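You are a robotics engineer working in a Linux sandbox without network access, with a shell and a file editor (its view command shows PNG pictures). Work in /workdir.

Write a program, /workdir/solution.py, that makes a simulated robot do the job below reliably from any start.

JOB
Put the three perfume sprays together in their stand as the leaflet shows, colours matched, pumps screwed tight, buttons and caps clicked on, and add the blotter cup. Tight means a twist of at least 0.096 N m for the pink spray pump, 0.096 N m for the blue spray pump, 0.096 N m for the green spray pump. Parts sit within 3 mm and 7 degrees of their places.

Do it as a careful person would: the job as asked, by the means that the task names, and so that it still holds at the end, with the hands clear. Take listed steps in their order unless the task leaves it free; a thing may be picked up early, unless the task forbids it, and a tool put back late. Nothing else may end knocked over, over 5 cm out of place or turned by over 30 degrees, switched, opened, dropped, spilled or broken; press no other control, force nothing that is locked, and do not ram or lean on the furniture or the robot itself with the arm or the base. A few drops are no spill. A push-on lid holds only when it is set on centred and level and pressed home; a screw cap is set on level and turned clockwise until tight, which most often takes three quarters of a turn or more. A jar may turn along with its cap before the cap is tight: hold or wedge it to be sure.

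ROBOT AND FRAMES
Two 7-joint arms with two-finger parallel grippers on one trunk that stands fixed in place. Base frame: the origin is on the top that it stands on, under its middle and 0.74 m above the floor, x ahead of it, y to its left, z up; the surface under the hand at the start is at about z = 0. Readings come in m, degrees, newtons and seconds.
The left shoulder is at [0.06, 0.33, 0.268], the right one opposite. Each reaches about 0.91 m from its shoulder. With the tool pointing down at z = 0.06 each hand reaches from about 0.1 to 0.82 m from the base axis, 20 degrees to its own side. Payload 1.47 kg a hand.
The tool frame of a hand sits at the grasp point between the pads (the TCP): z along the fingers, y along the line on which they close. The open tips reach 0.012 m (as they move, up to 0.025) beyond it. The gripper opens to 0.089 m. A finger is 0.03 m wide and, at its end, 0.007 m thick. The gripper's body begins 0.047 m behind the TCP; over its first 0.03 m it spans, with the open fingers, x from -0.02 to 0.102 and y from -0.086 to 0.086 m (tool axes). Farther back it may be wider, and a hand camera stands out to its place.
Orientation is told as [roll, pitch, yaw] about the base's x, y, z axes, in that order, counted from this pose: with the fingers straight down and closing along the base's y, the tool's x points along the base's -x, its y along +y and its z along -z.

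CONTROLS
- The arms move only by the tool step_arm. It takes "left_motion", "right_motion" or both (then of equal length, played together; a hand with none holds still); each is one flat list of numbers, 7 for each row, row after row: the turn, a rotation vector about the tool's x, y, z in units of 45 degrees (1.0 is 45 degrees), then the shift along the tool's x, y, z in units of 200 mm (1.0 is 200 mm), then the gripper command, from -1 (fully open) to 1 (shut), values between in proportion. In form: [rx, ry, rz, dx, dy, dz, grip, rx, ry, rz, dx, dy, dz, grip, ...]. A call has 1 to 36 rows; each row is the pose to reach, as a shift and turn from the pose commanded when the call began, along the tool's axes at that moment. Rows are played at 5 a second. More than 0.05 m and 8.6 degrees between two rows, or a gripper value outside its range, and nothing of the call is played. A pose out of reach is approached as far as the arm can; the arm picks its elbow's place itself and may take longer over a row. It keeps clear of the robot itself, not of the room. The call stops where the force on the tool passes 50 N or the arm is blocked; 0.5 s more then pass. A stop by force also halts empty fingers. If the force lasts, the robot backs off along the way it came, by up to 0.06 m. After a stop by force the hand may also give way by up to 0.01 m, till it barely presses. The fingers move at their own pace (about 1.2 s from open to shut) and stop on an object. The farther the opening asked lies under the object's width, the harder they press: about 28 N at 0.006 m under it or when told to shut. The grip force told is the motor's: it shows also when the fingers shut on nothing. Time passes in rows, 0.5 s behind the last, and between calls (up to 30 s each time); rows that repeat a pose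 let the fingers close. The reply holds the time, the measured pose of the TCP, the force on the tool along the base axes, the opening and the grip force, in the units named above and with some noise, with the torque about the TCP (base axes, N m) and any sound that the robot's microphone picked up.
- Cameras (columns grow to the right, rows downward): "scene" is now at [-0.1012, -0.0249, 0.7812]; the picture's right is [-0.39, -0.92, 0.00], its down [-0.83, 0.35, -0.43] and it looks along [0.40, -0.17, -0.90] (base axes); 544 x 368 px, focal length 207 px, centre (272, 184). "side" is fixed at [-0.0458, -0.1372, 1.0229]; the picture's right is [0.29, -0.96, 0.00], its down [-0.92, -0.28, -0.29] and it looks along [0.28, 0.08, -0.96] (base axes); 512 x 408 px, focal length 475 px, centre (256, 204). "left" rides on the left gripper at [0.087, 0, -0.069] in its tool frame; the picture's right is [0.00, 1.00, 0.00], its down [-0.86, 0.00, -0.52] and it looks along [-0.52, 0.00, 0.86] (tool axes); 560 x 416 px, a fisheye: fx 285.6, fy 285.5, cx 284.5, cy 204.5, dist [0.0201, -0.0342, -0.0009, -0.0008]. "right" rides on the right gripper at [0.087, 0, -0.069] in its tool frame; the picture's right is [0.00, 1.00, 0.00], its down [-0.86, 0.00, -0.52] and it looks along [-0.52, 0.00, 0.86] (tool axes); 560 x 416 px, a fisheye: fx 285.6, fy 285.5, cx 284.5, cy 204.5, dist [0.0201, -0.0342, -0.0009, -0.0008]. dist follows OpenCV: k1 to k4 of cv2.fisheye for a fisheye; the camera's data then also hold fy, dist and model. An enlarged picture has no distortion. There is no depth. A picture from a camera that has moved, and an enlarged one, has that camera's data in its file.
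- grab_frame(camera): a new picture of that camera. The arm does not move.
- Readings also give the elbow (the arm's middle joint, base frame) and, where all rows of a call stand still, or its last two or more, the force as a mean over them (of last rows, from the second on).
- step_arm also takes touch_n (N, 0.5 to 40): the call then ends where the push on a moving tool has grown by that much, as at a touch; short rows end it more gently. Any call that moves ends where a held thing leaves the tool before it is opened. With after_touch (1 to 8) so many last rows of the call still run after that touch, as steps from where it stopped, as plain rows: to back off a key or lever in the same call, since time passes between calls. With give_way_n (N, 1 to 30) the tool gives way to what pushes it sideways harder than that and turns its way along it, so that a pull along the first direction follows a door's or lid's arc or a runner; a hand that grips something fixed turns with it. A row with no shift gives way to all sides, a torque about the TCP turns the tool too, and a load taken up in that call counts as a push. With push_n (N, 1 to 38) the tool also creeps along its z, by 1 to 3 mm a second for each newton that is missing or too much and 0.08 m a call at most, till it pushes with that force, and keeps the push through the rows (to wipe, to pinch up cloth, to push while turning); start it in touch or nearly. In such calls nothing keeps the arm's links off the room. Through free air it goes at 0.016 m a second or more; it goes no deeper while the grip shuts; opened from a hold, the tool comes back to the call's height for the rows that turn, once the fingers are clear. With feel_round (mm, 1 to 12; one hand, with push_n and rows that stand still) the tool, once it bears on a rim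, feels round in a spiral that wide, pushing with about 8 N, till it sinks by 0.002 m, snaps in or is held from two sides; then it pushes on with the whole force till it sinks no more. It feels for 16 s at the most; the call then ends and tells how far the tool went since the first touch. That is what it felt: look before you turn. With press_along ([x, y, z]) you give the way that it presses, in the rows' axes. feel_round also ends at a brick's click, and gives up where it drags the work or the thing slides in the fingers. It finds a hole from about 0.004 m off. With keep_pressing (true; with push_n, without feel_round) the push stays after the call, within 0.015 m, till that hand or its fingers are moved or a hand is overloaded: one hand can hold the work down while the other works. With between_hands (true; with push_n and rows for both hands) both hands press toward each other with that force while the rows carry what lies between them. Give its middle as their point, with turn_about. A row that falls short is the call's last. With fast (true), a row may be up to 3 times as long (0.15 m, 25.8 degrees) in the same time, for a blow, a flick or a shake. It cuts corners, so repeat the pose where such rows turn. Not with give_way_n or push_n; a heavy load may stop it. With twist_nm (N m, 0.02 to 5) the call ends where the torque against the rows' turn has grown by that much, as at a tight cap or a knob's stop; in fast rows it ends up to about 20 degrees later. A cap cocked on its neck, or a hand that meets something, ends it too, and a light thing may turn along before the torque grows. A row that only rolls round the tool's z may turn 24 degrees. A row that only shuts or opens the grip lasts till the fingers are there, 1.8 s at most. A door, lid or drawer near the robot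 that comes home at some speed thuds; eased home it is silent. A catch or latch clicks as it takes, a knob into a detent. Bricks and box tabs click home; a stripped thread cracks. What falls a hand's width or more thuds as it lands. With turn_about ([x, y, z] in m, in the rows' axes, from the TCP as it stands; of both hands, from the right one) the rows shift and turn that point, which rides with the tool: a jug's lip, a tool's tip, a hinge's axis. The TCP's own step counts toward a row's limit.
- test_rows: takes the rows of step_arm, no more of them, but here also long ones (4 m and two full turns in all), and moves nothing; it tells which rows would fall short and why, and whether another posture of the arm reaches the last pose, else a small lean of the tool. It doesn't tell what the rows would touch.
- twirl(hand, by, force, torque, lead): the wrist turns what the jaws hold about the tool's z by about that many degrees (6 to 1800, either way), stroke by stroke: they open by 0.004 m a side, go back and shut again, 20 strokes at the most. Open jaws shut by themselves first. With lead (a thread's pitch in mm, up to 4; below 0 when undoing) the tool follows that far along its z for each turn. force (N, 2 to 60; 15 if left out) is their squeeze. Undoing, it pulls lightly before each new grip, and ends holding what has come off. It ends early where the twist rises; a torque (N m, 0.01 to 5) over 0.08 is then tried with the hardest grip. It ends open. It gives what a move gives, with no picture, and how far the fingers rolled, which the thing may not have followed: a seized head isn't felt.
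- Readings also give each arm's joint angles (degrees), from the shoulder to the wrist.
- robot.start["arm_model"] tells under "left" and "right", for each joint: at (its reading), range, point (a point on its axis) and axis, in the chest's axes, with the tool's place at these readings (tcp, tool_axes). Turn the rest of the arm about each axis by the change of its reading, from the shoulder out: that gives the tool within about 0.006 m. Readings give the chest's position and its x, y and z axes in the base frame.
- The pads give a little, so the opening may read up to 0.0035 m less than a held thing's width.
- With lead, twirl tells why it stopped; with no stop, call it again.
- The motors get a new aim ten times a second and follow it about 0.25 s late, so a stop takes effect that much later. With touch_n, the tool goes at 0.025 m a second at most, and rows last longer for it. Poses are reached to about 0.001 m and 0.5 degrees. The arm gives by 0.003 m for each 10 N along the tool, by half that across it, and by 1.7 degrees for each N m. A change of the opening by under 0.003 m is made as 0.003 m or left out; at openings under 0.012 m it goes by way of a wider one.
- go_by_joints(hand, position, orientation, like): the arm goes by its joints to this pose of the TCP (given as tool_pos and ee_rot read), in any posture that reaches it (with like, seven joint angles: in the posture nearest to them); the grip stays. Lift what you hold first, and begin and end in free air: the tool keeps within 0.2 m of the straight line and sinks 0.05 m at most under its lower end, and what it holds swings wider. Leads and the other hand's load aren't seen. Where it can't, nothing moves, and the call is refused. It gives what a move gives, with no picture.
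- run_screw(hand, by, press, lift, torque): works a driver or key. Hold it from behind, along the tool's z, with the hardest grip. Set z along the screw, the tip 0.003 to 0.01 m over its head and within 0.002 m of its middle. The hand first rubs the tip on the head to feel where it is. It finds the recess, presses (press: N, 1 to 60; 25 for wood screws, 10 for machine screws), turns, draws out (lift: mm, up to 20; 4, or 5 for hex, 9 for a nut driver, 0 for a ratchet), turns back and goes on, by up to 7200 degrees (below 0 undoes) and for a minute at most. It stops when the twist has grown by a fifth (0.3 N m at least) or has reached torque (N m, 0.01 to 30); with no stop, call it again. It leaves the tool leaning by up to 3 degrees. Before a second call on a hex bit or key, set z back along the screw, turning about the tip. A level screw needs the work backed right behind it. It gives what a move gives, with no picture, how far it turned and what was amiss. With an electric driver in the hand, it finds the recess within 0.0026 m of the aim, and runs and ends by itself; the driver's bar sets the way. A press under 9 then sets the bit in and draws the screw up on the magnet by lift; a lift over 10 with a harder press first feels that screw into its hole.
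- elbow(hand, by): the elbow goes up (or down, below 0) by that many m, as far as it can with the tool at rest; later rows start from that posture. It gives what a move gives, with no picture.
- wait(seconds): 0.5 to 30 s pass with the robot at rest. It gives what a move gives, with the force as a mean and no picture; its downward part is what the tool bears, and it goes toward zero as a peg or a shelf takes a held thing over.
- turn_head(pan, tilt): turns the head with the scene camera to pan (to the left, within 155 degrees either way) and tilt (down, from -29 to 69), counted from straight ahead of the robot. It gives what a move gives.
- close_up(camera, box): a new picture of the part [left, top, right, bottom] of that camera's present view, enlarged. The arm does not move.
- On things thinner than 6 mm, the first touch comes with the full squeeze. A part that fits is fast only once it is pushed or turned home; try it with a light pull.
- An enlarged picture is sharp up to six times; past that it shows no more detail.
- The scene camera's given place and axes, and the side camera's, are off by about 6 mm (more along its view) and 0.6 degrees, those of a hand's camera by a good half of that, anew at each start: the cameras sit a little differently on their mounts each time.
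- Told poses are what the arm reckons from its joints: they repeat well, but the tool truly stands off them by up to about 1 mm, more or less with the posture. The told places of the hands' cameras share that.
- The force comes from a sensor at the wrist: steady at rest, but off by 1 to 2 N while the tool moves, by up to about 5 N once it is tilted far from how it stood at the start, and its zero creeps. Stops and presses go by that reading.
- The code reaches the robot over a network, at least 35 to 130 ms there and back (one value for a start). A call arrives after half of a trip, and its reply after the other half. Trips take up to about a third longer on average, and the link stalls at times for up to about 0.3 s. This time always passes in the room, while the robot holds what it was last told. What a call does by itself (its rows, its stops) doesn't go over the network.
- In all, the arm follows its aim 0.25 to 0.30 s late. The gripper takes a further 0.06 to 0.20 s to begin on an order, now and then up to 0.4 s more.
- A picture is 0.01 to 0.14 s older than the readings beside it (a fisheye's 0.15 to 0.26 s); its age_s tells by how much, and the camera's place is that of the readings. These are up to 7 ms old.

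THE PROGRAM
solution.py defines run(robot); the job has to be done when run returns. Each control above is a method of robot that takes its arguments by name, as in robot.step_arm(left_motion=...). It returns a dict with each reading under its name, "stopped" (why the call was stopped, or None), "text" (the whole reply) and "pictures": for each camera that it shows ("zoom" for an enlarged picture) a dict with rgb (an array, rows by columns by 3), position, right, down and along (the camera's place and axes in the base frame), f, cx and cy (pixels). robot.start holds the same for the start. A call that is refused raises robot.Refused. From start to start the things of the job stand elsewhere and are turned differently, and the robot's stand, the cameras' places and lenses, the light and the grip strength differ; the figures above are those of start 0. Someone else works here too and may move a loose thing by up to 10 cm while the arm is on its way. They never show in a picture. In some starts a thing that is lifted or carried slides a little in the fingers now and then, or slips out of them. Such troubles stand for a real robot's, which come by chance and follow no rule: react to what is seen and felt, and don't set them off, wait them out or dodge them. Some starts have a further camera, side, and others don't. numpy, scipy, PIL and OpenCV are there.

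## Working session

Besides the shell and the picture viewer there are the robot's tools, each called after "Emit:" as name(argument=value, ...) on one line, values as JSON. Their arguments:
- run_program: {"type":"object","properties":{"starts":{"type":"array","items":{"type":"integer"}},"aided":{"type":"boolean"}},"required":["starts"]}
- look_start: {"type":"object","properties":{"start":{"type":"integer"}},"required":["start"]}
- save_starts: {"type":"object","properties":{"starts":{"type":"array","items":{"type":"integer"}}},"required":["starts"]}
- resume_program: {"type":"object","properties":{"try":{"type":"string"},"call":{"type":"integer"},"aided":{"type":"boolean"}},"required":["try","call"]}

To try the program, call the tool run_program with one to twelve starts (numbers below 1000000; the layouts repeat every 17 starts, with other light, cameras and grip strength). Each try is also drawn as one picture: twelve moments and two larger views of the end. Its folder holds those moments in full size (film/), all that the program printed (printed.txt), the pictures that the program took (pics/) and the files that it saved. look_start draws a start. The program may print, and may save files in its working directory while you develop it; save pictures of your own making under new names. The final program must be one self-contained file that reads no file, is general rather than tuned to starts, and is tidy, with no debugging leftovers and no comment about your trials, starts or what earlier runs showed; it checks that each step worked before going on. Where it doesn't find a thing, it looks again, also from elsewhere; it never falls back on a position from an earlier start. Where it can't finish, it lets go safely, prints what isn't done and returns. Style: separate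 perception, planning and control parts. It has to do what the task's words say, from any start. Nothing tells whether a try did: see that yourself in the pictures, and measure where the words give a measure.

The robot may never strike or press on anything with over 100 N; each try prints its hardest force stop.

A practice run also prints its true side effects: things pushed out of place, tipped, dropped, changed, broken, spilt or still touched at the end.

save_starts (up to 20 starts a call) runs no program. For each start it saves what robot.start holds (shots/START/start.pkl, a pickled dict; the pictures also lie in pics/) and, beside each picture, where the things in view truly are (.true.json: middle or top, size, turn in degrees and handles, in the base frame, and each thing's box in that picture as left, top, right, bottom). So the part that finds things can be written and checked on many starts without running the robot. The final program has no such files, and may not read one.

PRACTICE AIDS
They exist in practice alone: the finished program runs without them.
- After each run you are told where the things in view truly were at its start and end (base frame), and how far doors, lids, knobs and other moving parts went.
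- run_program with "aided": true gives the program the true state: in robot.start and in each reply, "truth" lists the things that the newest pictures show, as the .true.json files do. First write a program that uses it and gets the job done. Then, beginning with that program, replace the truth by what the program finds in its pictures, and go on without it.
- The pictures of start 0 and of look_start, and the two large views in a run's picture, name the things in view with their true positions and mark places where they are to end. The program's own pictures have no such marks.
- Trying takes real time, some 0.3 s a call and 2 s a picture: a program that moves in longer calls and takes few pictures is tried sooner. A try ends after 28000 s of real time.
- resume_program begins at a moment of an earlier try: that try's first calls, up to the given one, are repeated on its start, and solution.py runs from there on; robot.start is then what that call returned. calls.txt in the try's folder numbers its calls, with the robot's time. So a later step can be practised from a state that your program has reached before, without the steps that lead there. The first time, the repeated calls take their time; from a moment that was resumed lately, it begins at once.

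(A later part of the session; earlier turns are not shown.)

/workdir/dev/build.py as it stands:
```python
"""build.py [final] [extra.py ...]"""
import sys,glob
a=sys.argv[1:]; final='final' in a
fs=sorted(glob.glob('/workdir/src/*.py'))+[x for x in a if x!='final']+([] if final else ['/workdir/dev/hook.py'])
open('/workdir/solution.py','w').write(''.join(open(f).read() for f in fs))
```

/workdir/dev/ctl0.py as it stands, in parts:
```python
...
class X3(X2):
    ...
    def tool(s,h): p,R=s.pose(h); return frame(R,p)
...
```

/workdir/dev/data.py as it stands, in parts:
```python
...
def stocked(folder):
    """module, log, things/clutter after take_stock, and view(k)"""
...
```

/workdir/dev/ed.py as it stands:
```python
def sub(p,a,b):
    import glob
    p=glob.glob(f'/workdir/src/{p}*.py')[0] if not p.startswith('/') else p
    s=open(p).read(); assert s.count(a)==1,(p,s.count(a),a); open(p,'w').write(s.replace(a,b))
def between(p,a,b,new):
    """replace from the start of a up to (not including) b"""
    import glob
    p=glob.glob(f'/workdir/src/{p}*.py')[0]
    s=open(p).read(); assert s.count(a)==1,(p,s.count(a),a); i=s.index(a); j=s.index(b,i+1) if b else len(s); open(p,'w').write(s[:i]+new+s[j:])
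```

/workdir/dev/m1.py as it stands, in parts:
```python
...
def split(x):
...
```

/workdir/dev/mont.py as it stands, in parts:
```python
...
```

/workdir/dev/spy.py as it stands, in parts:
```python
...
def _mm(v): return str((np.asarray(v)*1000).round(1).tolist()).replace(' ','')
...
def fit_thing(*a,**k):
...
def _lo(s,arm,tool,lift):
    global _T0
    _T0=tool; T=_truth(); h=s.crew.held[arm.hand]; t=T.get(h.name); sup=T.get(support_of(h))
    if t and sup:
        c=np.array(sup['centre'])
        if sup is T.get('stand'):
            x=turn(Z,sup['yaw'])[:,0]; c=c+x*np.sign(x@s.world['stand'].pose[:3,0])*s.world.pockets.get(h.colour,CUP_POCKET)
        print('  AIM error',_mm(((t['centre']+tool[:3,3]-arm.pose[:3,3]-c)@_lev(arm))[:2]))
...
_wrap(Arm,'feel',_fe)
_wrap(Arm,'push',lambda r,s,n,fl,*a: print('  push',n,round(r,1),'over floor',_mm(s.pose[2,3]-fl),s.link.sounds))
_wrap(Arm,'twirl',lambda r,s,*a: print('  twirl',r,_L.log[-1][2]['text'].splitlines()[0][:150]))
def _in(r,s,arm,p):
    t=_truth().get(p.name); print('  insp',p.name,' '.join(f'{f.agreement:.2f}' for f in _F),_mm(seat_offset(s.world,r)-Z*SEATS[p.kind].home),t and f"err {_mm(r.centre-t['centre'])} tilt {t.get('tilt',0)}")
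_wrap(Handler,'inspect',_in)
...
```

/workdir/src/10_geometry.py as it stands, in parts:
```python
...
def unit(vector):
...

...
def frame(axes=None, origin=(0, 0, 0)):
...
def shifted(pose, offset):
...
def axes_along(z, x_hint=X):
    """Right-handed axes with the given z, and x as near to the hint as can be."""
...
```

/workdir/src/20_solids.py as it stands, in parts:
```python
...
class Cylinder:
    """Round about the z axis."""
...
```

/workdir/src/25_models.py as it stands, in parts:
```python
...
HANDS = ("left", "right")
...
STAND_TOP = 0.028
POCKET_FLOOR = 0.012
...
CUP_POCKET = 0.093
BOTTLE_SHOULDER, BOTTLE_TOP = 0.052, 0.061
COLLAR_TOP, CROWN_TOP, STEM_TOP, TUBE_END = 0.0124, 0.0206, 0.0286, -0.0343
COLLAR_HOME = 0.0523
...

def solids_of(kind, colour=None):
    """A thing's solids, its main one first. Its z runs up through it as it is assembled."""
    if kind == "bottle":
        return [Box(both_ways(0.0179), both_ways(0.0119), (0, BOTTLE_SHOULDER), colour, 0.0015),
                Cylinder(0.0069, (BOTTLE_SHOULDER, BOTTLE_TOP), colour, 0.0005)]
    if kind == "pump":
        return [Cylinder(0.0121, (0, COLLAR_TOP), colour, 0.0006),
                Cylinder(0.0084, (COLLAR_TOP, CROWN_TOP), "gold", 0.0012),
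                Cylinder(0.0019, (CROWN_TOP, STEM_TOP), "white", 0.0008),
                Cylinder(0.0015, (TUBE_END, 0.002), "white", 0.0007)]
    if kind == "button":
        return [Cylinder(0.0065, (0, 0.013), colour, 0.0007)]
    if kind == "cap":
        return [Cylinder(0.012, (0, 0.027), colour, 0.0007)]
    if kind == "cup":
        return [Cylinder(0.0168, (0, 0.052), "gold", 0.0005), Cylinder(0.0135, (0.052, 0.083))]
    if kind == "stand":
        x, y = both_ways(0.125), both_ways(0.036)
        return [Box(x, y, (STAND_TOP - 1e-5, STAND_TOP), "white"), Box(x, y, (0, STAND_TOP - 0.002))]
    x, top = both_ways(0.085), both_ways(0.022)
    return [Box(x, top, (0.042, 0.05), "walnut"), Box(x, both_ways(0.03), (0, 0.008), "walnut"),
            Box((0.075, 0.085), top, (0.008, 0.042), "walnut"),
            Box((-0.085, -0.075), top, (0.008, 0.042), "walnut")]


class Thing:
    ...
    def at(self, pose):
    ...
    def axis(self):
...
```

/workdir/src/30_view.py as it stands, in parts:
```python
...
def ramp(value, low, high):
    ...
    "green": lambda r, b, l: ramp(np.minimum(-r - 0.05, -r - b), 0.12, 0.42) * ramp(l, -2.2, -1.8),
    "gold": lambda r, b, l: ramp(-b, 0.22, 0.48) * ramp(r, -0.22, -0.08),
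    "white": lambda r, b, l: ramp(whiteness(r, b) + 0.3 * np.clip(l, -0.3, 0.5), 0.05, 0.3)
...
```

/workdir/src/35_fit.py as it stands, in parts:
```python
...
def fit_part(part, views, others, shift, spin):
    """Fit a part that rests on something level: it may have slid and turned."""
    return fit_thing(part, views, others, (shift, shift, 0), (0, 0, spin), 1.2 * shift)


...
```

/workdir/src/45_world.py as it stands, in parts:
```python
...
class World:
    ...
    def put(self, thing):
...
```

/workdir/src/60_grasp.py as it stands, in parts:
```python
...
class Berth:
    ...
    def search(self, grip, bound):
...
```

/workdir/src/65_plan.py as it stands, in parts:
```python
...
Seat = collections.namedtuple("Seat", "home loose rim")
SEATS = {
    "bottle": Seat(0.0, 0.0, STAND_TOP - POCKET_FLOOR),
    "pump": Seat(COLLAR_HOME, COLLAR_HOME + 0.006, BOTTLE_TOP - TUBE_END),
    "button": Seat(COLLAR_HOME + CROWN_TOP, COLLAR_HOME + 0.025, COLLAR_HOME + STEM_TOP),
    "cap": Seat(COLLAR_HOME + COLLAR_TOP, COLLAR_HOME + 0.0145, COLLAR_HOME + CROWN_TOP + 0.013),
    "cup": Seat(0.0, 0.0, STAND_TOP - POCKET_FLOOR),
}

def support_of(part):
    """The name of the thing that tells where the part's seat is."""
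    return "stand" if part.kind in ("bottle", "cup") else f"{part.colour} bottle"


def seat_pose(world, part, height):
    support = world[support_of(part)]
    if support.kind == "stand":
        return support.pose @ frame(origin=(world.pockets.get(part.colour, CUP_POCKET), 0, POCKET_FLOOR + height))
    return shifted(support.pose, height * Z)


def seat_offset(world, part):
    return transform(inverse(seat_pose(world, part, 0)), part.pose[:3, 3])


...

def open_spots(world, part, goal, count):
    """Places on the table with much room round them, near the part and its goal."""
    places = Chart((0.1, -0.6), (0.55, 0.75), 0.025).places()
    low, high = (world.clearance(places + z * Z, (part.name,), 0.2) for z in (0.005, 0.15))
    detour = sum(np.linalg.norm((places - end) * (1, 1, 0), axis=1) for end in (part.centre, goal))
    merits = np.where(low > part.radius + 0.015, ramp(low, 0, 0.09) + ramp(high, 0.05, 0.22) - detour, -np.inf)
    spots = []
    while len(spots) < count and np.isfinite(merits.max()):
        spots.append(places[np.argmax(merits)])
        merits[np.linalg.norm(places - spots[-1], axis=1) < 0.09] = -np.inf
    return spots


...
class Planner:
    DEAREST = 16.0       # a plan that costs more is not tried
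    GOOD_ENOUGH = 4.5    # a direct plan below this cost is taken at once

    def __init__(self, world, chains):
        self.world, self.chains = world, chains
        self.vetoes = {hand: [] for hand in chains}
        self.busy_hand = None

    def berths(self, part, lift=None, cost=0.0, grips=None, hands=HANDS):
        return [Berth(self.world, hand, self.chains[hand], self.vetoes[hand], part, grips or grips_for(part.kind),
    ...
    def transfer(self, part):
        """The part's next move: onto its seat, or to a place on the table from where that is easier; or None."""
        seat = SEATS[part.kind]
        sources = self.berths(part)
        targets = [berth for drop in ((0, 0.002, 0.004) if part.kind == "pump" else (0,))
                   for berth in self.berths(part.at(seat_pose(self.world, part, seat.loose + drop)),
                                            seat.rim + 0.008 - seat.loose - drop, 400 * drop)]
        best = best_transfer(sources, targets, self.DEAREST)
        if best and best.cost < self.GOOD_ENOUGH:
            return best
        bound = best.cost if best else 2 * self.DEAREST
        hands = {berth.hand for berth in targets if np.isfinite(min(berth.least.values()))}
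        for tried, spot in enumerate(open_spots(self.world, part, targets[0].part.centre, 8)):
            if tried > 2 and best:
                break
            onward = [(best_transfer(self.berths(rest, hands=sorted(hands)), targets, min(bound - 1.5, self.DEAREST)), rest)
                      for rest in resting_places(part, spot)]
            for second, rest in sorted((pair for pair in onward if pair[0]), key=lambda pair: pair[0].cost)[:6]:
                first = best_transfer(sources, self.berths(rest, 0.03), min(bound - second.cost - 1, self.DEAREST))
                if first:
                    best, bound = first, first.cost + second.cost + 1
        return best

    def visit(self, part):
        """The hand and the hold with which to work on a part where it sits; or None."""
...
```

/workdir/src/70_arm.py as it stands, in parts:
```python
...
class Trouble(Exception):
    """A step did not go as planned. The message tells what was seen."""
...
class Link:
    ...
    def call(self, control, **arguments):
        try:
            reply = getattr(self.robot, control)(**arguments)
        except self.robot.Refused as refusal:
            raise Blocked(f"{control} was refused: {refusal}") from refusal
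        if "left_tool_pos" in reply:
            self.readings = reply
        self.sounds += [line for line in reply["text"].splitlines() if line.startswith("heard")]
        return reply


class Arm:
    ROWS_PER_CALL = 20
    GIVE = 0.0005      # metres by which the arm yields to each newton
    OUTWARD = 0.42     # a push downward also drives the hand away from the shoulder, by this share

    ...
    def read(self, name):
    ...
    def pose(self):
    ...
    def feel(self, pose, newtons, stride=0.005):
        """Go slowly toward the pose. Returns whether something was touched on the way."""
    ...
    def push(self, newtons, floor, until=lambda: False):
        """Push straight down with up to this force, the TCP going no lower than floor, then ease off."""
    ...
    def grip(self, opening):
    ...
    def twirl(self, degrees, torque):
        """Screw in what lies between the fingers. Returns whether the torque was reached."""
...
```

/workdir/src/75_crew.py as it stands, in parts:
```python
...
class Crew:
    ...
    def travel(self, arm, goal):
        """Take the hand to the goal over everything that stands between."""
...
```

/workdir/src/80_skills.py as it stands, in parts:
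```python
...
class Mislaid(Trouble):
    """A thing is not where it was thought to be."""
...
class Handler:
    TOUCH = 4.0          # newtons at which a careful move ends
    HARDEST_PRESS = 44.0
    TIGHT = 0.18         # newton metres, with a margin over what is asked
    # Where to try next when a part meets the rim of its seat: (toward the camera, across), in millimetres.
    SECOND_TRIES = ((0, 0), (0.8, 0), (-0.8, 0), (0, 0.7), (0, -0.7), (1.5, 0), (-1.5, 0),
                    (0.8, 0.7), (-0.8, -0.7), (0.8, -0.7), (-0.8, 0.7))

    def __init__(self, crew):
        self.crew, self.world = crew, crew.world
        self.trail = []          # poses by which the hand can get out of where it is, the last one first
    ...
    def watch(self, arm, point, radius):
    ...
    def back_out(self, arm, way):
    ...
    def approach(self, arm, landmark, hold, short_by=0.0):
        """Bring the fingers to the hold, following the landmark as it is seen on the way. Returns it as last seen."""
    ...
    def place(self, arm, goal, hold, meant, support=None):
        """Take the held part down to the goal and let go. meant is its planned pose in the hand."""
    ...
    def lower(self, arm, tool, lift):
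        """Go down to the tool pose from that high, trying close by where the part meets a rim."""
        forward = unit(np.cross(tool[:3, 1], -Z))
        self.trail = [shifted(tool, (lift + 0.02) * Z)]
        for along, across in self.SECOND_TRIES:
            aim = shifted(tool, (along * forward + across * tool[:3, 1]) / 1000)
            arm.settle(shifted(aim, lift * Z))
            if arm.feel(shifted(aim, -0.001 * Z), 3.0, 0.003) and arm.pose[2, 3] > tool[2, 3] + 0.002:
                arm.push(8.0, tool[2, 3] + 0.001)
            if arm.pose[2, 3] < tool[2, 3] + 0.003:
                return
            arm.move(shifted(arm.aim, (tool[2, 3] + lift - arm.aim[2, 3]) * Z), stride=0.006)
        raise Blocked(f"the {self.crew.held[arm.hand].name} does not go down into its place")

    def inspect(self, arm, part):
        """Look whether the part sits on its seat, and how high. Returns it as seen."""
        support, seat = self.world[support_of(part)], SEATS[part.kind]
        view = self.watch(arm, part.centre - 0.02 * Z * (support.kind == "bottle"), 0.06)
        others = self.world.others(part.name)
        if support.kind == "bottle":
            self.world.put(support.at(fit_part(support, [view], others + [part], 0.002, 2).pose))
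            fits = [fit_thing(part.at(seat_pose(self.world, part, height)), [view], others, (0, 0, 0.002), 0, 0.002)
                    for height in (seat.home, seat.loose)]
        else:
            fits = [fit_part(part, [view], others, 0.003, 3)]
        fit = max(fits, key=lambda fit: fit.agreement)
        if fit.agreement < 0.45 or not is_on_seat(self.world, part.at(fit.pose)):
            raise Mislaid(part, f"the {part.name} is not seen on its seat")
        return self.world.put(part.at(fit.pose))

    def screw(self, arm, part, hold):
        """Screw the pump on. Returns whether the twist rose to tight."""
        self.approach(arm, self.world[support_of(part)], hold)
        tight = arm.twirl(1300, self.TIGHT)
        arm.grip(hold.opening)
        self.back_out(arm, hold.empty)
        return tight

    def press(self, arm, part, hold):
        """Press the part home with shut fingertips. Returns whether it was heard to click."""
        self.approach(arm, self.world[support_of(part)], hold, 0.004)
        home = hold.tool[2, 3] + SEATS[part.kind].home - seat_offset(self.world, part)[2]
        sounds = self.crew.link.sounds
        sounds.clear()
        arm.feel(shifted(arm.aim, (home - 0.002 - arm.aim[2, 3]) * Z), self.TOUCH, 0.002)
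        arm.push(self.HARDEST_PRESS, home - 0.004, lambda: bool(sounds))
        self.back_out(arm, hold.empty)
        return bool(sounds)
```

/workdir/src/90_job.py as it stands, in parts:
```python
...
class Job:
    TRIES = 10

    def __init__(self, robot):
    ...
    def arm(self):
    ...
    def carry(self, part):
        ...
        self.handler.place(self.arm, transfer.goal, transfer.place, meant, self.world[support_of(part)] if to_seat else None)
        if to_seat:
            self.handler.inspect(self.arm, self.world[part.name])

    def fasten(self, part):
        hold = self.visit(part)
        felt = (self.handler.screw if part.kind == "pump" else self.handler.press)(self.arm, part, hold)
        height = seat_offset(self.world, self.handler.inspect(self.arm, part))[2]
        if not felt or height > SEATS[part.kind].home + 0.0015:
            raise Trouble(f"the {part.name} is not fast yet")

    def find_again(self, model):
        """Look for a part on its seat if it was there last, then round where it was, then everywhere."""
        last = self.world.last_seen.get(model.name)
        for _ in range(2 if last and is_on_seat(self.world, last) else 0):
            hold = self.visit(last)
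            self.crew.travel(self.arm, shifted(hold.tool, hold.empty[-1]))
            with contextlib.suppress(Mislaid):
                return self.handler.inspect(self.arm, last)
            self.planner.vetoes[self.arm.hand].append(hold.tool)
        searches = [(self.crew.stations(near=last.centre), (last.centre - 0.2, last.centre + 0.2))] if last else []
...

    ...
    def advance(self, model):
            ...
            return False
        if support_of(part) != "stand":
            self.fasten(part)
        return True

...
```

View /workdir/dev/a.png

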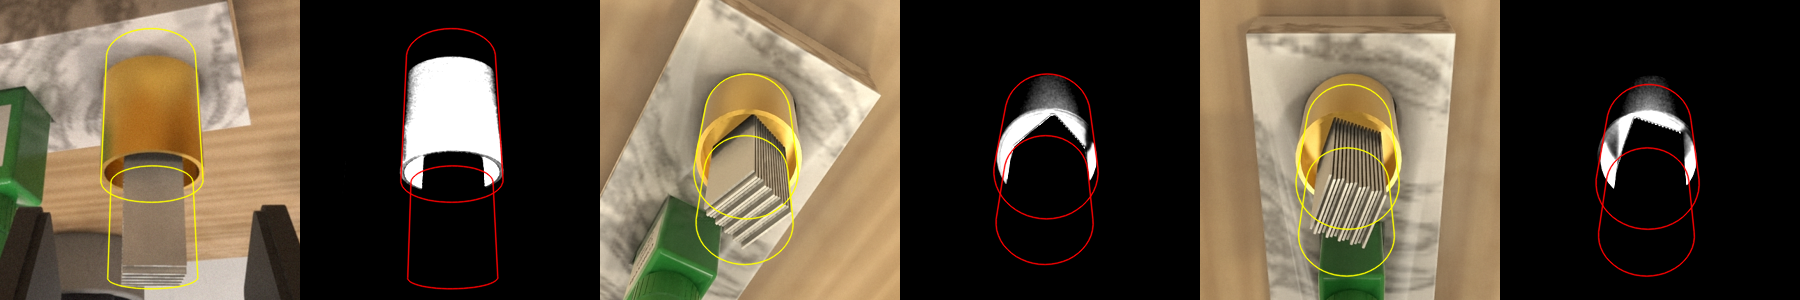

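```bash
cd /workdir && export OMP_NUM_THREADS=1; PYTHONPATH=dev python3 - <<'E'
from ed import *
sub('25','''def solids_of(kind, colour=None):
    """A thing's solids, its main one first. Its z runs up through it as it is assembled."""''','''def solids_of(kind, colour=None, sunk=0.0):
    """A thing's solids, its main one first, less what is sunk in a pocket. Its z runs up as it is assembled."""''')
sub('25','(0, BOTTLE_SHOULDER), colour','(sunk, BOTTLE_SHOULDER), colour')
sub('25','Cylinder(0.0168, (0, 0.052)','Cylinder(0.0168, (sunk, 0.052)')
sub('30','''    "gold": lambda r, b, l: ramp(-b, 0.22, 0.48) * ramp(r, -0.22, -0.08),''','''    "gold": lambda r, b, l: np.maximum(ramp(-b, 0.22, 0.48), 0.35 * ramp(-b, 0.06, 0.2)) * ramp(r, -0.22, -0.08),''')
sub('35','''    """Fit a part that rests on something level: it may have slid and turned."""
    return fit_thing(part, views, others, (shift, shift, 0), (0, 0, spin), 1.2 * shift)
''','''    """Fit a part that rests on something level: it may have slid and, unless it is round from above, turned."""
    turnable = part.kind == "bottle" or abs(part.axis[2]) < 0.9
    return fit_thing(part, views, others, (shift, shift, 0), (0, 0, spin * turnable), 1.2 * shift)


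def fit_across(part, view, others, shift):
    """Fit a part to one view by shifting it across the line of sight alone."""
    return fit_thing(part, [view], others, (shift, shift, 0), 0, 1.2 * shift, axes_along(part.centre - view.eye))
''')
between('65','    "button": Seat(','    "cup": Seat','''    "button": Seat(COLLAR_HOME + CROWN_TOP, COLLAR_HOME + 0.0261, COLLAR_HOME + STEM_TOP),
    "cap": Seat(COLLAR_HOME + COLLAR_TOP, COLLAR_HOME + 0.0145, COLLAR_HOME + CROWN_TOP + 0.013),
''')
between('65','def support_of','def seat_offset','''def support_of(part):
    """The name of the thing that tells where the part's seat is."""
    return f"{part.colour} pump" if part.kind in ("button", "cap") else "stand"


def seat_pose(world, part, height):
    support = world[support_of(part)]
    if support.kind == "stand":
        return support.pose @ frame(origin=(world.pockets.get(part.colour, CUP_POCKET), 0, POCKET_FLOOR + height))
    return shifted(support.pose, (height - COLLAR_HOME) * Z)


''')
sub('65','''def open_spots(''','''def sight_on_seat(world, part, view):
    """The part as this view shows it on its seat, at some height between home and loose; or None."""
    seat = SEATS[part.kind]
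    model = Thing(part.kind, part.colour, solids=solids_of(part.kind, part.colour, STAND_TOP - POCKET_FLOOR))
    others = world.others(part.name, "stand", *[f"{part.colour} {kind}" for kind in ("pump", "button") if part.kind == "cap"])
    places = [model.at(seat_pose(world, part, height)) for height in np.linspace(seat.home, seat.loose + 0.001, 15)]
    fit = max((fit_across(place, view, others, 0.002) for place in places[::7]), key=lambda fit: fit.agreement)
    sight = unit(model.at(fit.pose).centre - view.eye)
    misses = [np.linalg.norm(np.cross(place.centre - view.eye, sight)) for place in places]
    return part.at(places[np.argmin(misses)].pose) if fit.agreement > 0.45 and min(misses) < 0.0025 else None


def open_spots(''')
sub('65','''    GOOD_ENOUGH = 4.5 ''','''    GOOD_ENOUGH = 5.5 ''')
sub('65','''        self.busy_hand = None
''','''        self.busy_hand = HANDS[0]
        self.set_downs = collections.Counter()
''')
sub('65','if best and best.cost < self.GOOD_ENOUGH:','if best and best.cost < self.GOOD_ENOUGH + 2 * self.set_downs[part.name]:')
sub('65','min(bound - second.cost - 1, self.DEAREST)','min(bound - second.cost - 1.5, self.DEAREST)')
sub('65','first.cost + second.cost + 1\n','first.cost + second.cost + 1.5\n')
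sub('65','min(bound - 1.5, self.DEAREST)), rest','min(bound - 2, self.DEAREST)), rest')
sub('80','HARDEST_PRESS = 44.0','HARDEST_PRESS = 42.0')
sub('80','''arm.pose[2, 3] > tool[2, 3] + 0.002:
                arm.push(8.0, tool[2, 3] + 0.001)
            if arm.pose[2, 3] < tool[2, 3] + 0.003:''','''arm.pose[2, 3] > tool[2, 3] + 0.001:
                arm.push(10.0, tool[2, 3] + 0.0005)
            if arm.pose[2, 3] < tool[2, 3] + 0.002:''')
between('80','    def inspect(',None,'''    def inspect(self, arm, part):
        """Look whether the part sits on its seat, and how high. Returns it as seen."""
        seen = sight_on_seat(self.world, part, self.watch(arm, part.centre, part.radius + 0.02))
        if not seen:
            raise Mislaid(part, f"the {part.name} is not seen on its seat")
        return self.world.put(seen)

    def hover_over(self, arm, part, hold):
        """Inspect the part from the start of the way in. Returns it as seen, and the hold that suits its height."""
        self.heading_for, arm.asked_opening = hold, hold.opening
        self.crew.travel(arm, shifted(hold.tool, hold.empty[-1]))
        seen = self.inspect(arm, part)
        return seen, hold._replace(tool=shifted(hold.tool, seen.pose[:3, 3] - part.pose[:3, 3]))

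    def screw(self, arm, part, hold):
        """Screw the pump on. Returns whether the twist rose to tight."""
        self.approach(arm, part, hold)
        tight = arm.twirl(1500, self.TIGHT)
        arm.grip(hold.opening)
        self.back_out(arm, hold.empty)
        return tight

    def press(self, arm, part, hold):
        """Press the part on with shut fingertips. Returns whether it clicked, or bore the full force when home."""
        home = hold.tool[2, 3] + SEATS[part.kind].home - seat_offset(self.world, part)[2]
        self.approach(arm, part, hold, 0.005)
        self.crew.link.sounds.clear()
        arm.feel(shifted(arm.aim, (home - 0.002 - arm.aim[2, 3]) * Z), self.TOUCH, 0.002)
        force = arm.push(self.HARDEST_PRESS, home - 0.003, self.crew.link.clicked)
        fast = (self.crew.link.clicked() or force >= self.HARDEST_PRESS) and arm.pose[2, 3] < home + 0.003
        self.back_out(arm, hold.empty)
        return fast
''')
sub('70','''        return reply


class Arm''','''        return reply

    def clicked(self):
        return any("snap" in sound or "click" in sound for sound in self.sounds)


class Arm''')
between('90','    def fasten(self','    def find_again','''    def fasten(self, part):
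        hold, home = self.visit(part), SEATS[part.kind].home
        part, hold = self.handler.hover_over(self.arm, part, hold)
        felt = (self.handler.screw if part.kind == "pump" else self.handler.press)(self.arm, part, hold)
        height = seat_offset(self.world, self.handler.inspect(self.arm, part))[2]
        if not felt or height > home + 0.0032:
            raise Trouble(f"the {part.name} is not fast yet")
        self.world.put(part.at(seat_pose(self.world, part, home)))

''')
sub('90','''            self.crew.travel(self.arm, shifted(hold.tool, hold.empty[-1]))
            with contextlib.suppress(Mislaid):
                return self.handler.inspect(self.arm, last)
''','''            with contextlib.suppress(Mislaid):
                return self.handler.hover_over(self.arm, last, hold)[0]
''')
sub('90','''        if support_of(part) != "stand":''','''        if part.kind in ("pump", "button", "cap"):''')
sub('90','''        if to_seat:
            self.handler.inspect(self.arm, self.world[part.name])
''','''        if to_seat:
            self.handler.inspect(self.arm, self.world[part.name])
        else:
            self.planner.set_downs[part.name] += 1
''')
sub('90','TRIES = 10','TRIES = 14')
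sub('/workdir/dev/spy.py','''    if t and sup:
''','''    if t and sup and h.at(tool@h.pose).axis[2]>.9:
''')
sub('/workdir/dev/spy.py','''t and f"err {_mm(r.centre-t['centre'])} tilt {t.get('tilt',0)}")''','''t and f"err {_mm(r.centre-t['centre'])}")''')
sub('/workdir/dev/spy.py',''',s.link.sounds))''',''',*[x[7:] for x in s.link.sounds]))''')
E
cat > dev/stats.py <<'E'
"""stats.py run-prefix : one compact block per start"""
import sys,glob,re,numpy as np
for f in sorted(sum([glob.glob(f'/workdir/runs/{a}_start*') for a in sys.argv[1:]],[]),key=lambda f:int(f.split('start')[1])):
    T=open(f+'/dev.txt').read().splitlines(); name=''; out=[]; aims=[]; base=None
    for l in T:
        k=l.split(']')[0][1:]
        if 'PLAN' in l or 'VISIT' in l: name=''.join(w[:3] for w in l.split()[2:4]); base=None
        if 'Trouble' in l or 'CRASH' in l or 'Not done' in l or not l.startswith('['): out.append(l[:400 if 'CRASH' in l else 110])
        if 'VETO' in l: out.append(f'[{k}] veto {name}')
        if 'AIM' in l:
            a=eval(l.split('error')[1]); aims.append(np.hypot(*a))
            if aims[-1]>1.5: out.append(f'[{k}] aim {name} {a}')
        if ' hold ' in l and 'truth-belief' in l:
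            t=np.array(eval(l.split('truth-belief')[1].split()[0])); tilt=[float(x) for x in l.split('tilt')[1].split('vs')]
            if np.abs(t).max()>2 or abs(tilt[0]-tilt[1])>2: out.append(f'[{k}] SLIP {name}'+l.split('hold')[1])
    ag=[float(re.search(r' a([\d.]+)/',l).group(1)) for l in T if ' meas ' in l]
    print('==',f.split('/')[-1],'plans',sum('PLAN' in l for l in T),'lowers',sum('feel' in l for l in T),'min meas',sorted(ag)[:3],T[-1].split('{')[0]); print(*out,sep='\n') if out else 0
E
python3 dev/build.py dev/spy.py && python3 -c "import solution"; cat > dev/t12.py <<'E'
import sys; sys.path.insert(0,'/workdir/dev')
from data import *
m,L,w,ch,view=stocked('runs/022_start17')
cup=w['cup']; cup=cup.at(m.seat_pose(w,cup,0)); fa=m.fit_across
def g(*a): r=fa(*a); print(round(r.agreement,2),r.samples,(r.pose[:3,3]-cup.pose[:3,3]).round(4),end=' | '); return r
m.fit_across=g
for k in (942,952,956): print(m.sight_on_seat(w,cup,view(k)) is not None)
E
python3 dev/t12.py
```

```text
0.81 54 [ 0.0004 -0.0005 -0.0011] | 0.82 54 [ 0.0005 -0.0005 -0.0009] | 0.83 54 [ 0.0007 -0.0006 -0.0008] | True
0.41 47 [ 0.0012 -0.0008 -0.0006] | 0.4 47 [ 0.0011 -0.001  -0.0002] | 0.38 47 [ 0.0011 -0.0011  0.0003] | False
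0.4 48 [-0.0009 -0.0011 -0.0005] | 0.4 48 [-0.001  -0.0012 -0.0001] | 0.38 48 [-0.001  -0.0013  0.0003] | False
```

Emit:
run_program(starts=[19,20,21,22,23,24,25,26], aided=true)

```text
start 19: the simulator could not run this start; take another

start 20: the simulator could not run this start; take another

start 21: the program ran to its end; ended at 1687 s after 1019 calls; force stops 3, the hardest at 61 N; side effects: none; picture: runs/023_start21/film.png
truly, at the start (base frame, m): marble perfume stand middle [0.281, -0.002, 0.014], turned 105.0 degrees; pink perfume bottle middle [0.246, 0.167, 0.031], turned 106.0 degrees; blue perfume bottle middle [0.151, 0.15, 0.031], turned -41.0 degrees; green perfume bottle middle [0.304, 0.2, 0.031], turned -38.0 degrees; blotter cup middle [0.12, -0.13, 0.042], turned 5.0 degrees; pink spray pump middle [0.378, -0.18, 0.012], turned 92.0 degrees; pink spray button middle [0.372, 0.094, 0.007], turned 9.0 degrees; pink spray cap middle [0.28, 0.355, 0.014], turned -171.0 degrees; blue spray pump middle [0.357, -0.31, 0.012], turned 127.0 degrees; blue spray button middle [0.037, -0.169, 0.007], turned -126.0 degrees; blue spray cap middle [0.317, 0.265, 0.014], turned 178.0 degrees; green spray pump middle [0.177, -0.283, 0.012], turned 94.0 degrees; green spray button middle [0.374, -0.03, 0.007], turned -17.0 degrees; green spray cap middle [0.183, -0.015, 0.014], turned 2.0 degrees; perfume spray leaflet middle [0.548, -0.109, 0.133], turned -97.0 degrees; pump holder middle [0.263, -0.234, 0.025], turned -98.0 degrees
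truly, at the end (base frame, m): marble perfume stand middle [0.281, -0.001, 0.014], turned 105.0 degrees; pink perfume bottle middle [0.306, -0.091, 0.043], turned 105.0 degrees; blue perfume bottle middle [0.289, -0.032, 0.043], turned -75.0 degrees; green perfume bottle middle [0.273, 0.029, 0.043], turned 105.0 degrees; blotter cup middle [0.257, 0.089, 0.054], turned -9.0 degrees; pink spray pump middle [0.306, -0.091, 0.062], turned 88.0 degrees; pink spray button middle [0.306, -0.091, 0.093], turned -4.0 degrees; pink spray cap middle [0.306, -0.091, 0.091], turned -6.0 degrees; blue spray pump middle [0.289, -0.032, 0.062], turned 73.0 degrees; blue spray button middle [0.289, -0.032, 0.092], turned 129.0 degrees; blue spray cap middle [0.289, -0.032, 0.091], turned 163.0 degrees; green spray pump middle [0.273, 0.029, 0.062], turned 18.0 degrees; green spray button middle [0.273, 0.029, 0.092], turned -2.0 degrees; green spray cap middle [0.273, 0.029, 0.091], turned -13.0 degrees; stepped side middle [0.165, 0.72, 0.083], turned -90.0 degrees; stepped side middle [0.165, 0.675, 0.083], turned -90.0 degrees

start 22: the program ran to its end; ended at 2026 s after 1219 calls; force stops 2, the hardest at 66 N; side effects: sp pump green is still touched; sp button green is still touched; picture: runs/023_start22/film.png
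truly, at the start (base frame, m): marble perfume stand middle [0.318, 0.014, 0.014], turned -85.0 degrees; pink perfume bottle middle [0.21, 0.151, 0.031], turned 45.0 degrees; blue perfume bottle middle [0.272, 0.245, 0.031], turned -176.0 degrees; green perfume bottle middle [0.079, 0.068, 0.031], turned 154.0 degrees; blotter cup middle [0.403, -0.268, 0.042], turned -107.0 degrees; pink spray pump middle [0.168, 0.053, 0.012], turned 162.0 degrees; pink spray button middle [0.14, -0.234, 0.007], turned -39.0 degrees; pink spray cap middle [0.449, 0.078, 0.014], turned 166.0 degrees; blue spray pump middle [0.334, -0.325, 0.012], turned -168.0 degrees; blue spray button middle [0.465, -0.009, 0.007], turned -153.0 degrees; blue spray cap middle [0.22, 0.253, 0.014], turned -154.0 degrees; green spray pump middle [0.211, -0.069, 0.012], turned 65.0 degrees; green spray button middle [0.254, 0.366, 0.007], turned 133.0 degrees; green spray cap middle [0.466, 0.299, 0.014], turned -142.0 degrees; pump holder middle [0.32, -0.19, 0.025], turned -90.0 degrees; perfume spray leaflet middle [0.605, -0.042, 0.133], turned -90.0 degrees
truly, at the end (base frame, m): marble perfume stand middle [0.318, 0.014, 0.014], turned -85.0 degrees; pink perfume bottle middle [0.309, 0.106, 0.043], turned 95.0 degrees; blue perfume bottle middle [0.315, 0.045, 0.043], turned -85.0 degrees; green perfume bottle middle [0.201, -0.074, 0.032], turned 15.0 degrees; blotter cup middle [0.403, -0.268, 0.042], turned -107.0 degrees; pink spray pump middle [0.309, 0.106, 0.062], turned -55.0 degrees; pink spray cap middle [0.449, 0.078, 0.014], turned 166.0 degrees; blue spray pump middle [0.315, 0.045, 0.062], turned 41.0 degrees; blue spray button middle [0.315, 0.045, 0.092], turned 60.0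 degrees; blue spray cap middle [0.22, 0.253, 0.014], turned -154.0 degrees; green spray pump middle [0.2, -0.07, 0.055], turned 5.0 degrees; green spray button middle [0.199, -0.065, 0.084], turned -39.0 degrees; green spray cap middle [0.466, 0.299, 0.014], turned -142.0 degrees; pump holder middle [0.32, -0.19, 0.025], turned -90.0 degrees; tester stand sign middle [0.215, 0.68, 0.039], turned -180.0 degrees; blue eyeshadow pan middle [0.24, -0.384, 0.008], turned -90.0 degrees

start 23: the program did not end by itself; ended at 157 s after 230 calls; force stops 0; side effects: none; picture: runs/023_start23/film.png
truly, at the start (base frame, m): marble perfume stand middle [0.295, -0.036, 0.014], turned -103.0 degrees; pink perfume bottle middle [0.457, 0.061, 0.031], turned 88.0 degrees; blue perfume bottle middle [0.395, -0.094, 0.031], turned 81.0 degrees; green perfume bottle middle [0.089, 0.06, 0.031], turned 159.0 degrees; blotter cup middle [0.217, -0.364, 0.042], turned 55.0 degrees; pink spray pump middle [0.398, -0.007, 0.012], turned 130.0 degrees; pink spray button middle [0.111, -0.052, 0.007], turned -135.0 degrees; pink spray cap middle [0.168, 0.252, 0.014], turned 27.0 degrees; blue spray pump middle [0.411, 0.05, 0.012], turned -100.0 degrees; blue spray button middle [0.145, 0.16, 0.007], turned -131.0 degrees; blue spray cap middle [0.343, 0.2, 0.014], turned -150.0 degrees; green spray pump middle [0.149, -0.177, 0.012], turned 37.0 degrees; green spray button middle [0.152, 0.026, 0.007], turned 30.0 degrees; green spray cap middle [0.284, 0.135, 0.014], turned 168.0 degrees; perfume spray leaflet middle [0.589, -0.12, 0.133], turned -91.0 degrees; pump holder middle [0.32, -0.24, 0.025], turned -90.0 degrees
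truly, at the end (base frame, m): marble perfume stand middle [0.295, -0.036, 0.014], turned -103.0 degrees; pink perfume bottle middle [0.457, 0.061, 0.031], turned 88.0 degrees; blue perfume bottle middle [0.395, -0.094, 0.031], turned 81.0 degrees; green perfume bottle middle [0.089, 0.06, 0.031], turned 159.0 degrees; blotter cup middle [0.217, -0.364, 0.042], turned 55.0 degrees; pink spray pump middle [0.398, -0.007, 0.012], turned 130.0 degrees; pink spray button middle [0.111, -0.052, 0.007], turned -135.0 degrees; pink spray cap middle [0.168, 0.252, 0.014], turned 27.0 degrees; blue spray pump middle [0.411, 0.05, 0.012], turned -100.0 degrees; blue spray button middle [0.145, 0.16, 0.007], turned -131.0 degrees; blue spray cap middle [0.343, 0.2, 0.014], turned -150.0 degrees; green spray pump middle [0.149, -0.177, 0.012], turned 37.0 degrees; green spray button middle [0.152, 0.026, 0.007], turned 30.0 degrees; green spray cap middle [0.284, 0.135, 0.014], turned 168.0 degrees; stepped side middle [0.215, 0.72, 0.083], turned -90.0 degrees; stepped side middle [0.215, 0.675, 0.083], turned -90.0 degrees

start 24: the program ran to its end; ended at 2391 s after 1700 calls; force stops 0; side effects: sp bottle blue is still touched; picture: runs/023_start24/film.png
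truly, at the start (base frame, m): marble perfume stand middle [0.325, -0.095, 0.014], turned -90.0 degrees; pink perfume bottle middle [0.363, 0.089, 0.031], turned -7.0 degrees; blue perfume bottle middle [0.481, 0.133, 0.031], turned 143.0 degrees; green perfume bottle middle [0.408, -0.186, 0.031], turned 47.0 degrees; blotter cup middle [0.143, -0.128, 0.042], turned -88.0 degrees; pink spray pump middle [0.172, -0.331, 0.012], turned 147.0 degrees; pink spray button middle [0.368, 0.146, 0.007], turned -115.0 degrees; pink spray cap middle [0.175, -0.043, 0.014], turned -84.0 degrees; blue spray pump middle [0.245, -0.103, 0.012], turned -25.0 degrees; blue spray button middle [0.401, -0.132, 0.007], turned 96.0 degrees; blue spray cap middle [0.282, 0.194, 0.014], turned 175.0 degrees; green spray pump middle [0.396, -0.04, 0.012], turned -59.0 degrees; green spray button middle [0.313, 0.061, 0.007], turned -57.0 degrees; green spray cap middle [0.464, 0.031, 0.014], turned -176.0 degrees; pump holder middle [0.32, -0.29, 0.025], turned -90.0 degrees; perfume spray leaflet middle [0.614, -0.128, 0.133], turned -90.0 degrees
truly, at the end (base frame, m): marble perfume stand middle [0.325, -0.095, 0.014], turned -90.0 degrees; pink perfume bottle middle [0.325, -0.002, 0.043], turned -90.0 degrees; blue perfume bottle middle [0.425, 0.3, 0.046], turned 60.0 degrees; green perfume bottle middle [0.408, -0.186, 0.031], turned 47.0 degrees; blotter cup middle [0.143, -0.128, 0.042], turned -88.0 degrees; pink spray pump middle [0.172, -0.331, 0.012], turned 147.0 degrees; pink spray button middle [0.368, 0.146, 0.007], turned -115.0 degrees; pink spray cap middle [0.175, -0.043, 0.014], turned -84.0 degrees; blue spray pump middle [0.245, -0.103, 0.012], turned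 -25.0 degrees; blue spray button middle [0.401, -0.132, 0.007], turned 96.0 degrees; blue spray cap middle [0.282, 0.194, 0.014], turned 175.0 degrees; green spray pump middle [0.396, -0.04, 0.012], turned -59.0 degrees; green spray button middle [0.313, 0.061, 0.007], turned -57.0 degrees; green spray cap middle [0.464, 0.031, 0.014], turned -176.0 degrees; tester stand sign middle [0.215, 0.58, 0.039], turned -180.0 degrees; tester palette middle [0.323, -0.735, 0.017], turned -90.0 degrees

start 25: the program ran to its end; ended at 847 s after 703 calls; force stops 0; side effects: none; picture: runs/023_start25/film.png
truly, at the start (base frame, m): marble perfume stand middle [0.325, 0.405, 0.014], turned -90.0 degrees; pink perfume bottle middle [0.269, 0.572, 0.031], turned -6.0 degrees; blue perfume bottle middle [0.343, 0.689, 0.031], turned 177.0 degrees; green perfume bottle middle [0.463, 0.629, 0.031], turned -101.0 degrees; blotter cup middle [0.442, 0.293, 0.042], turned 68.0 degrees; pink spray pump middle [0.392, 0.456, 0.012], turned 36.0 degrees; pink spray button middle [0.089, 0.544, 0.007], turned 114.0 degrees; pink spray cap middle [0.446, 0.37, 0.014], turned -128.0 degrees; blue spray pump middle [0.128, 0.059, 0.012], turned 132.0 degrees; blue spray button middle [0.132, 0.22, 0.007], turned 139.0 degrees; blue spray cap middle [0.185, 0.495, 0.014], turned -119.0 degrees; green spray pump middle [0.248, 0.296, 0.012], turned -34.0 degrees; green spray button middle [0.178, 0.597, 0.007], turned 122.0 degrees; green spray cap middle [0.243, 0.43, 0.014], turned -131.0 degrees; powder brush middle [0.445, -0.017, 0.034], turned -90.0 degrees; orange eyeshadow pan middle [0.372, 0.016, 0.008], turned -90.0 degrees
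truly, at the end (base frame, m): marble perfume stand middle [0.325, 0.405, 0.014], turned -90.0 degrees; pink perfume bottle middle [0.325, 0.499, 0.043], turned -90.0 degrees; blue perfume bottle middle [0.325, 0.436, 0.043], turned -90.0 degrees; green perfume bottle middle [0.325, 0.374, 0.043], turned -90.0 degrees; blotter cup middle [0.442, 0.293, 0.042], turned 68.0 degrees; pink spray pump middle [0.326, 0.501, 0.07], turned 5.0 degrees; pink spray button middle [0.089, 0.544, 0.007], turned 114.0 degrees; pink spray cap middle [0.446, 0.37, 0.014], turned -128.0 degrees; blue spray pump middle [0.128, 0.059, 0.012], turned 132.0 degrees; blue spray button middle [0.132, 0.22, 0.007], turned 139.0 degrees; blue spray cap middle [0.185, 0.495, 0.014], turned -119.0 degrees; green spray pump middle [0.248, 0.296, 0.012], turned -34.0 degrees; green spray button middle [0.178, 0.597, 0.007], turned 122.0 degrees; green spray cap middle [0.243, 0.43, 0.014], turned -131.0 degrees; blue eyeshadow pan middle [0.149, 0.017, 0.008], turned -67.0 degrees; brown eyeshadow pan middle [0.24, -0.05, 0.008], turned -90.0 degrees

start 26: the program ran to its end; ended at 1450 s after 730 calls; force stops 0; side effects: none; picture: runs/023_start26/film.png
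truly, at the start (base frame, m): marble perfume stand middle [0.306, -0.109, 0.014], turned -84.0 degrees; pink perfume bottle middle [0.426, -0.096, 0.031], turned 60.0 degrees; blue perfume bottle middle [0.324, 0.08, 0.031], turned 57.0 degrees; green perfume bottle middle [0.22, -0.106, 0.031], turned -89.0 degrees; blotter cup middle [0.186, -0.343, 0.042], turned -33.0 degrees; pink spray pump middle [0.31, -0.467, 0.012], turned 127.0 degrees; pink spray button middle [0.396, 0.031, 0.007], turned 137.0 degrees; pink spray cap middle [0.223, 0.06, 0.014], turned -52.0 degrees; blue spray pump middle [0.243, -0.171, 0.012], turned -32.0 degrees; blue spray button middle [0.258, 0.165, 0.007], turned -103.0 degrees; blue spray cap middle [0.373, 0.211, 0.014], turned -148.0 degrees; green spray pump middle [0.41, -0.261, 0.012], turned 107.0 degrees; green spray button middle [0.424, -0.185, 0.007], turned 7.0 degrees; green spray cap middle [0.311, 0.187, 0.014], turned -63.0 degrees; powder brush middle [0.445, -0.517, 0.034], turned -90.0 degrees; pump holder middle [0.32, -0.29, 0.025], turned -90.0 degrees
truly, at the end (base frame, m): marble perfume stand middle [0.306, -0.109, 0.014], turned -84.0 degrees; pink perfume bottle middle [0.297, -0.016, 0.043], turned 96.0 degrees; blue perfume bottle middle [0.303, -0.077, 0.043], turned 97.0 degrees; green perfume bottle middle [0.309, -0.139, 0.043], turned -82.0 degrees; blotter cup middle [0.186, -0.343, 0.042], turned -33.0 degrees; pink spray pump middle [0.297, -0.016, 0.062], turned 56.0 degrees; pink spray button middle [0.297, -0.016, 0.092], turned 135.0 degrees; pink spray cap middle [0.223, 0.06, 0.014], turned -52.0 degrees; blue spray pump middle [0.303, -0.077, 0.062], turned 28.0 degrees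; blue spray button middle [0.191, -0.085, 0.006], turned 123.0 degrees; blue spray cap middle [0.373, 0.211, 0.014], turned -148.0 degrees; green spray pump middle [0.309, -0.139, 0.062], turned 70.0 degrees; green spray button middle [0.424, -0.185, 0.007], turned 7.0 degrees; green spray cap middle [0.311, 0.187, 0.014], turned -63.0 degrees; stepped side middle [0.215, 0.67, 0.083], turned -90.0 degrees; stepped side middle [0.215, 0.625, 0.083], turned -90.0 degrees
```

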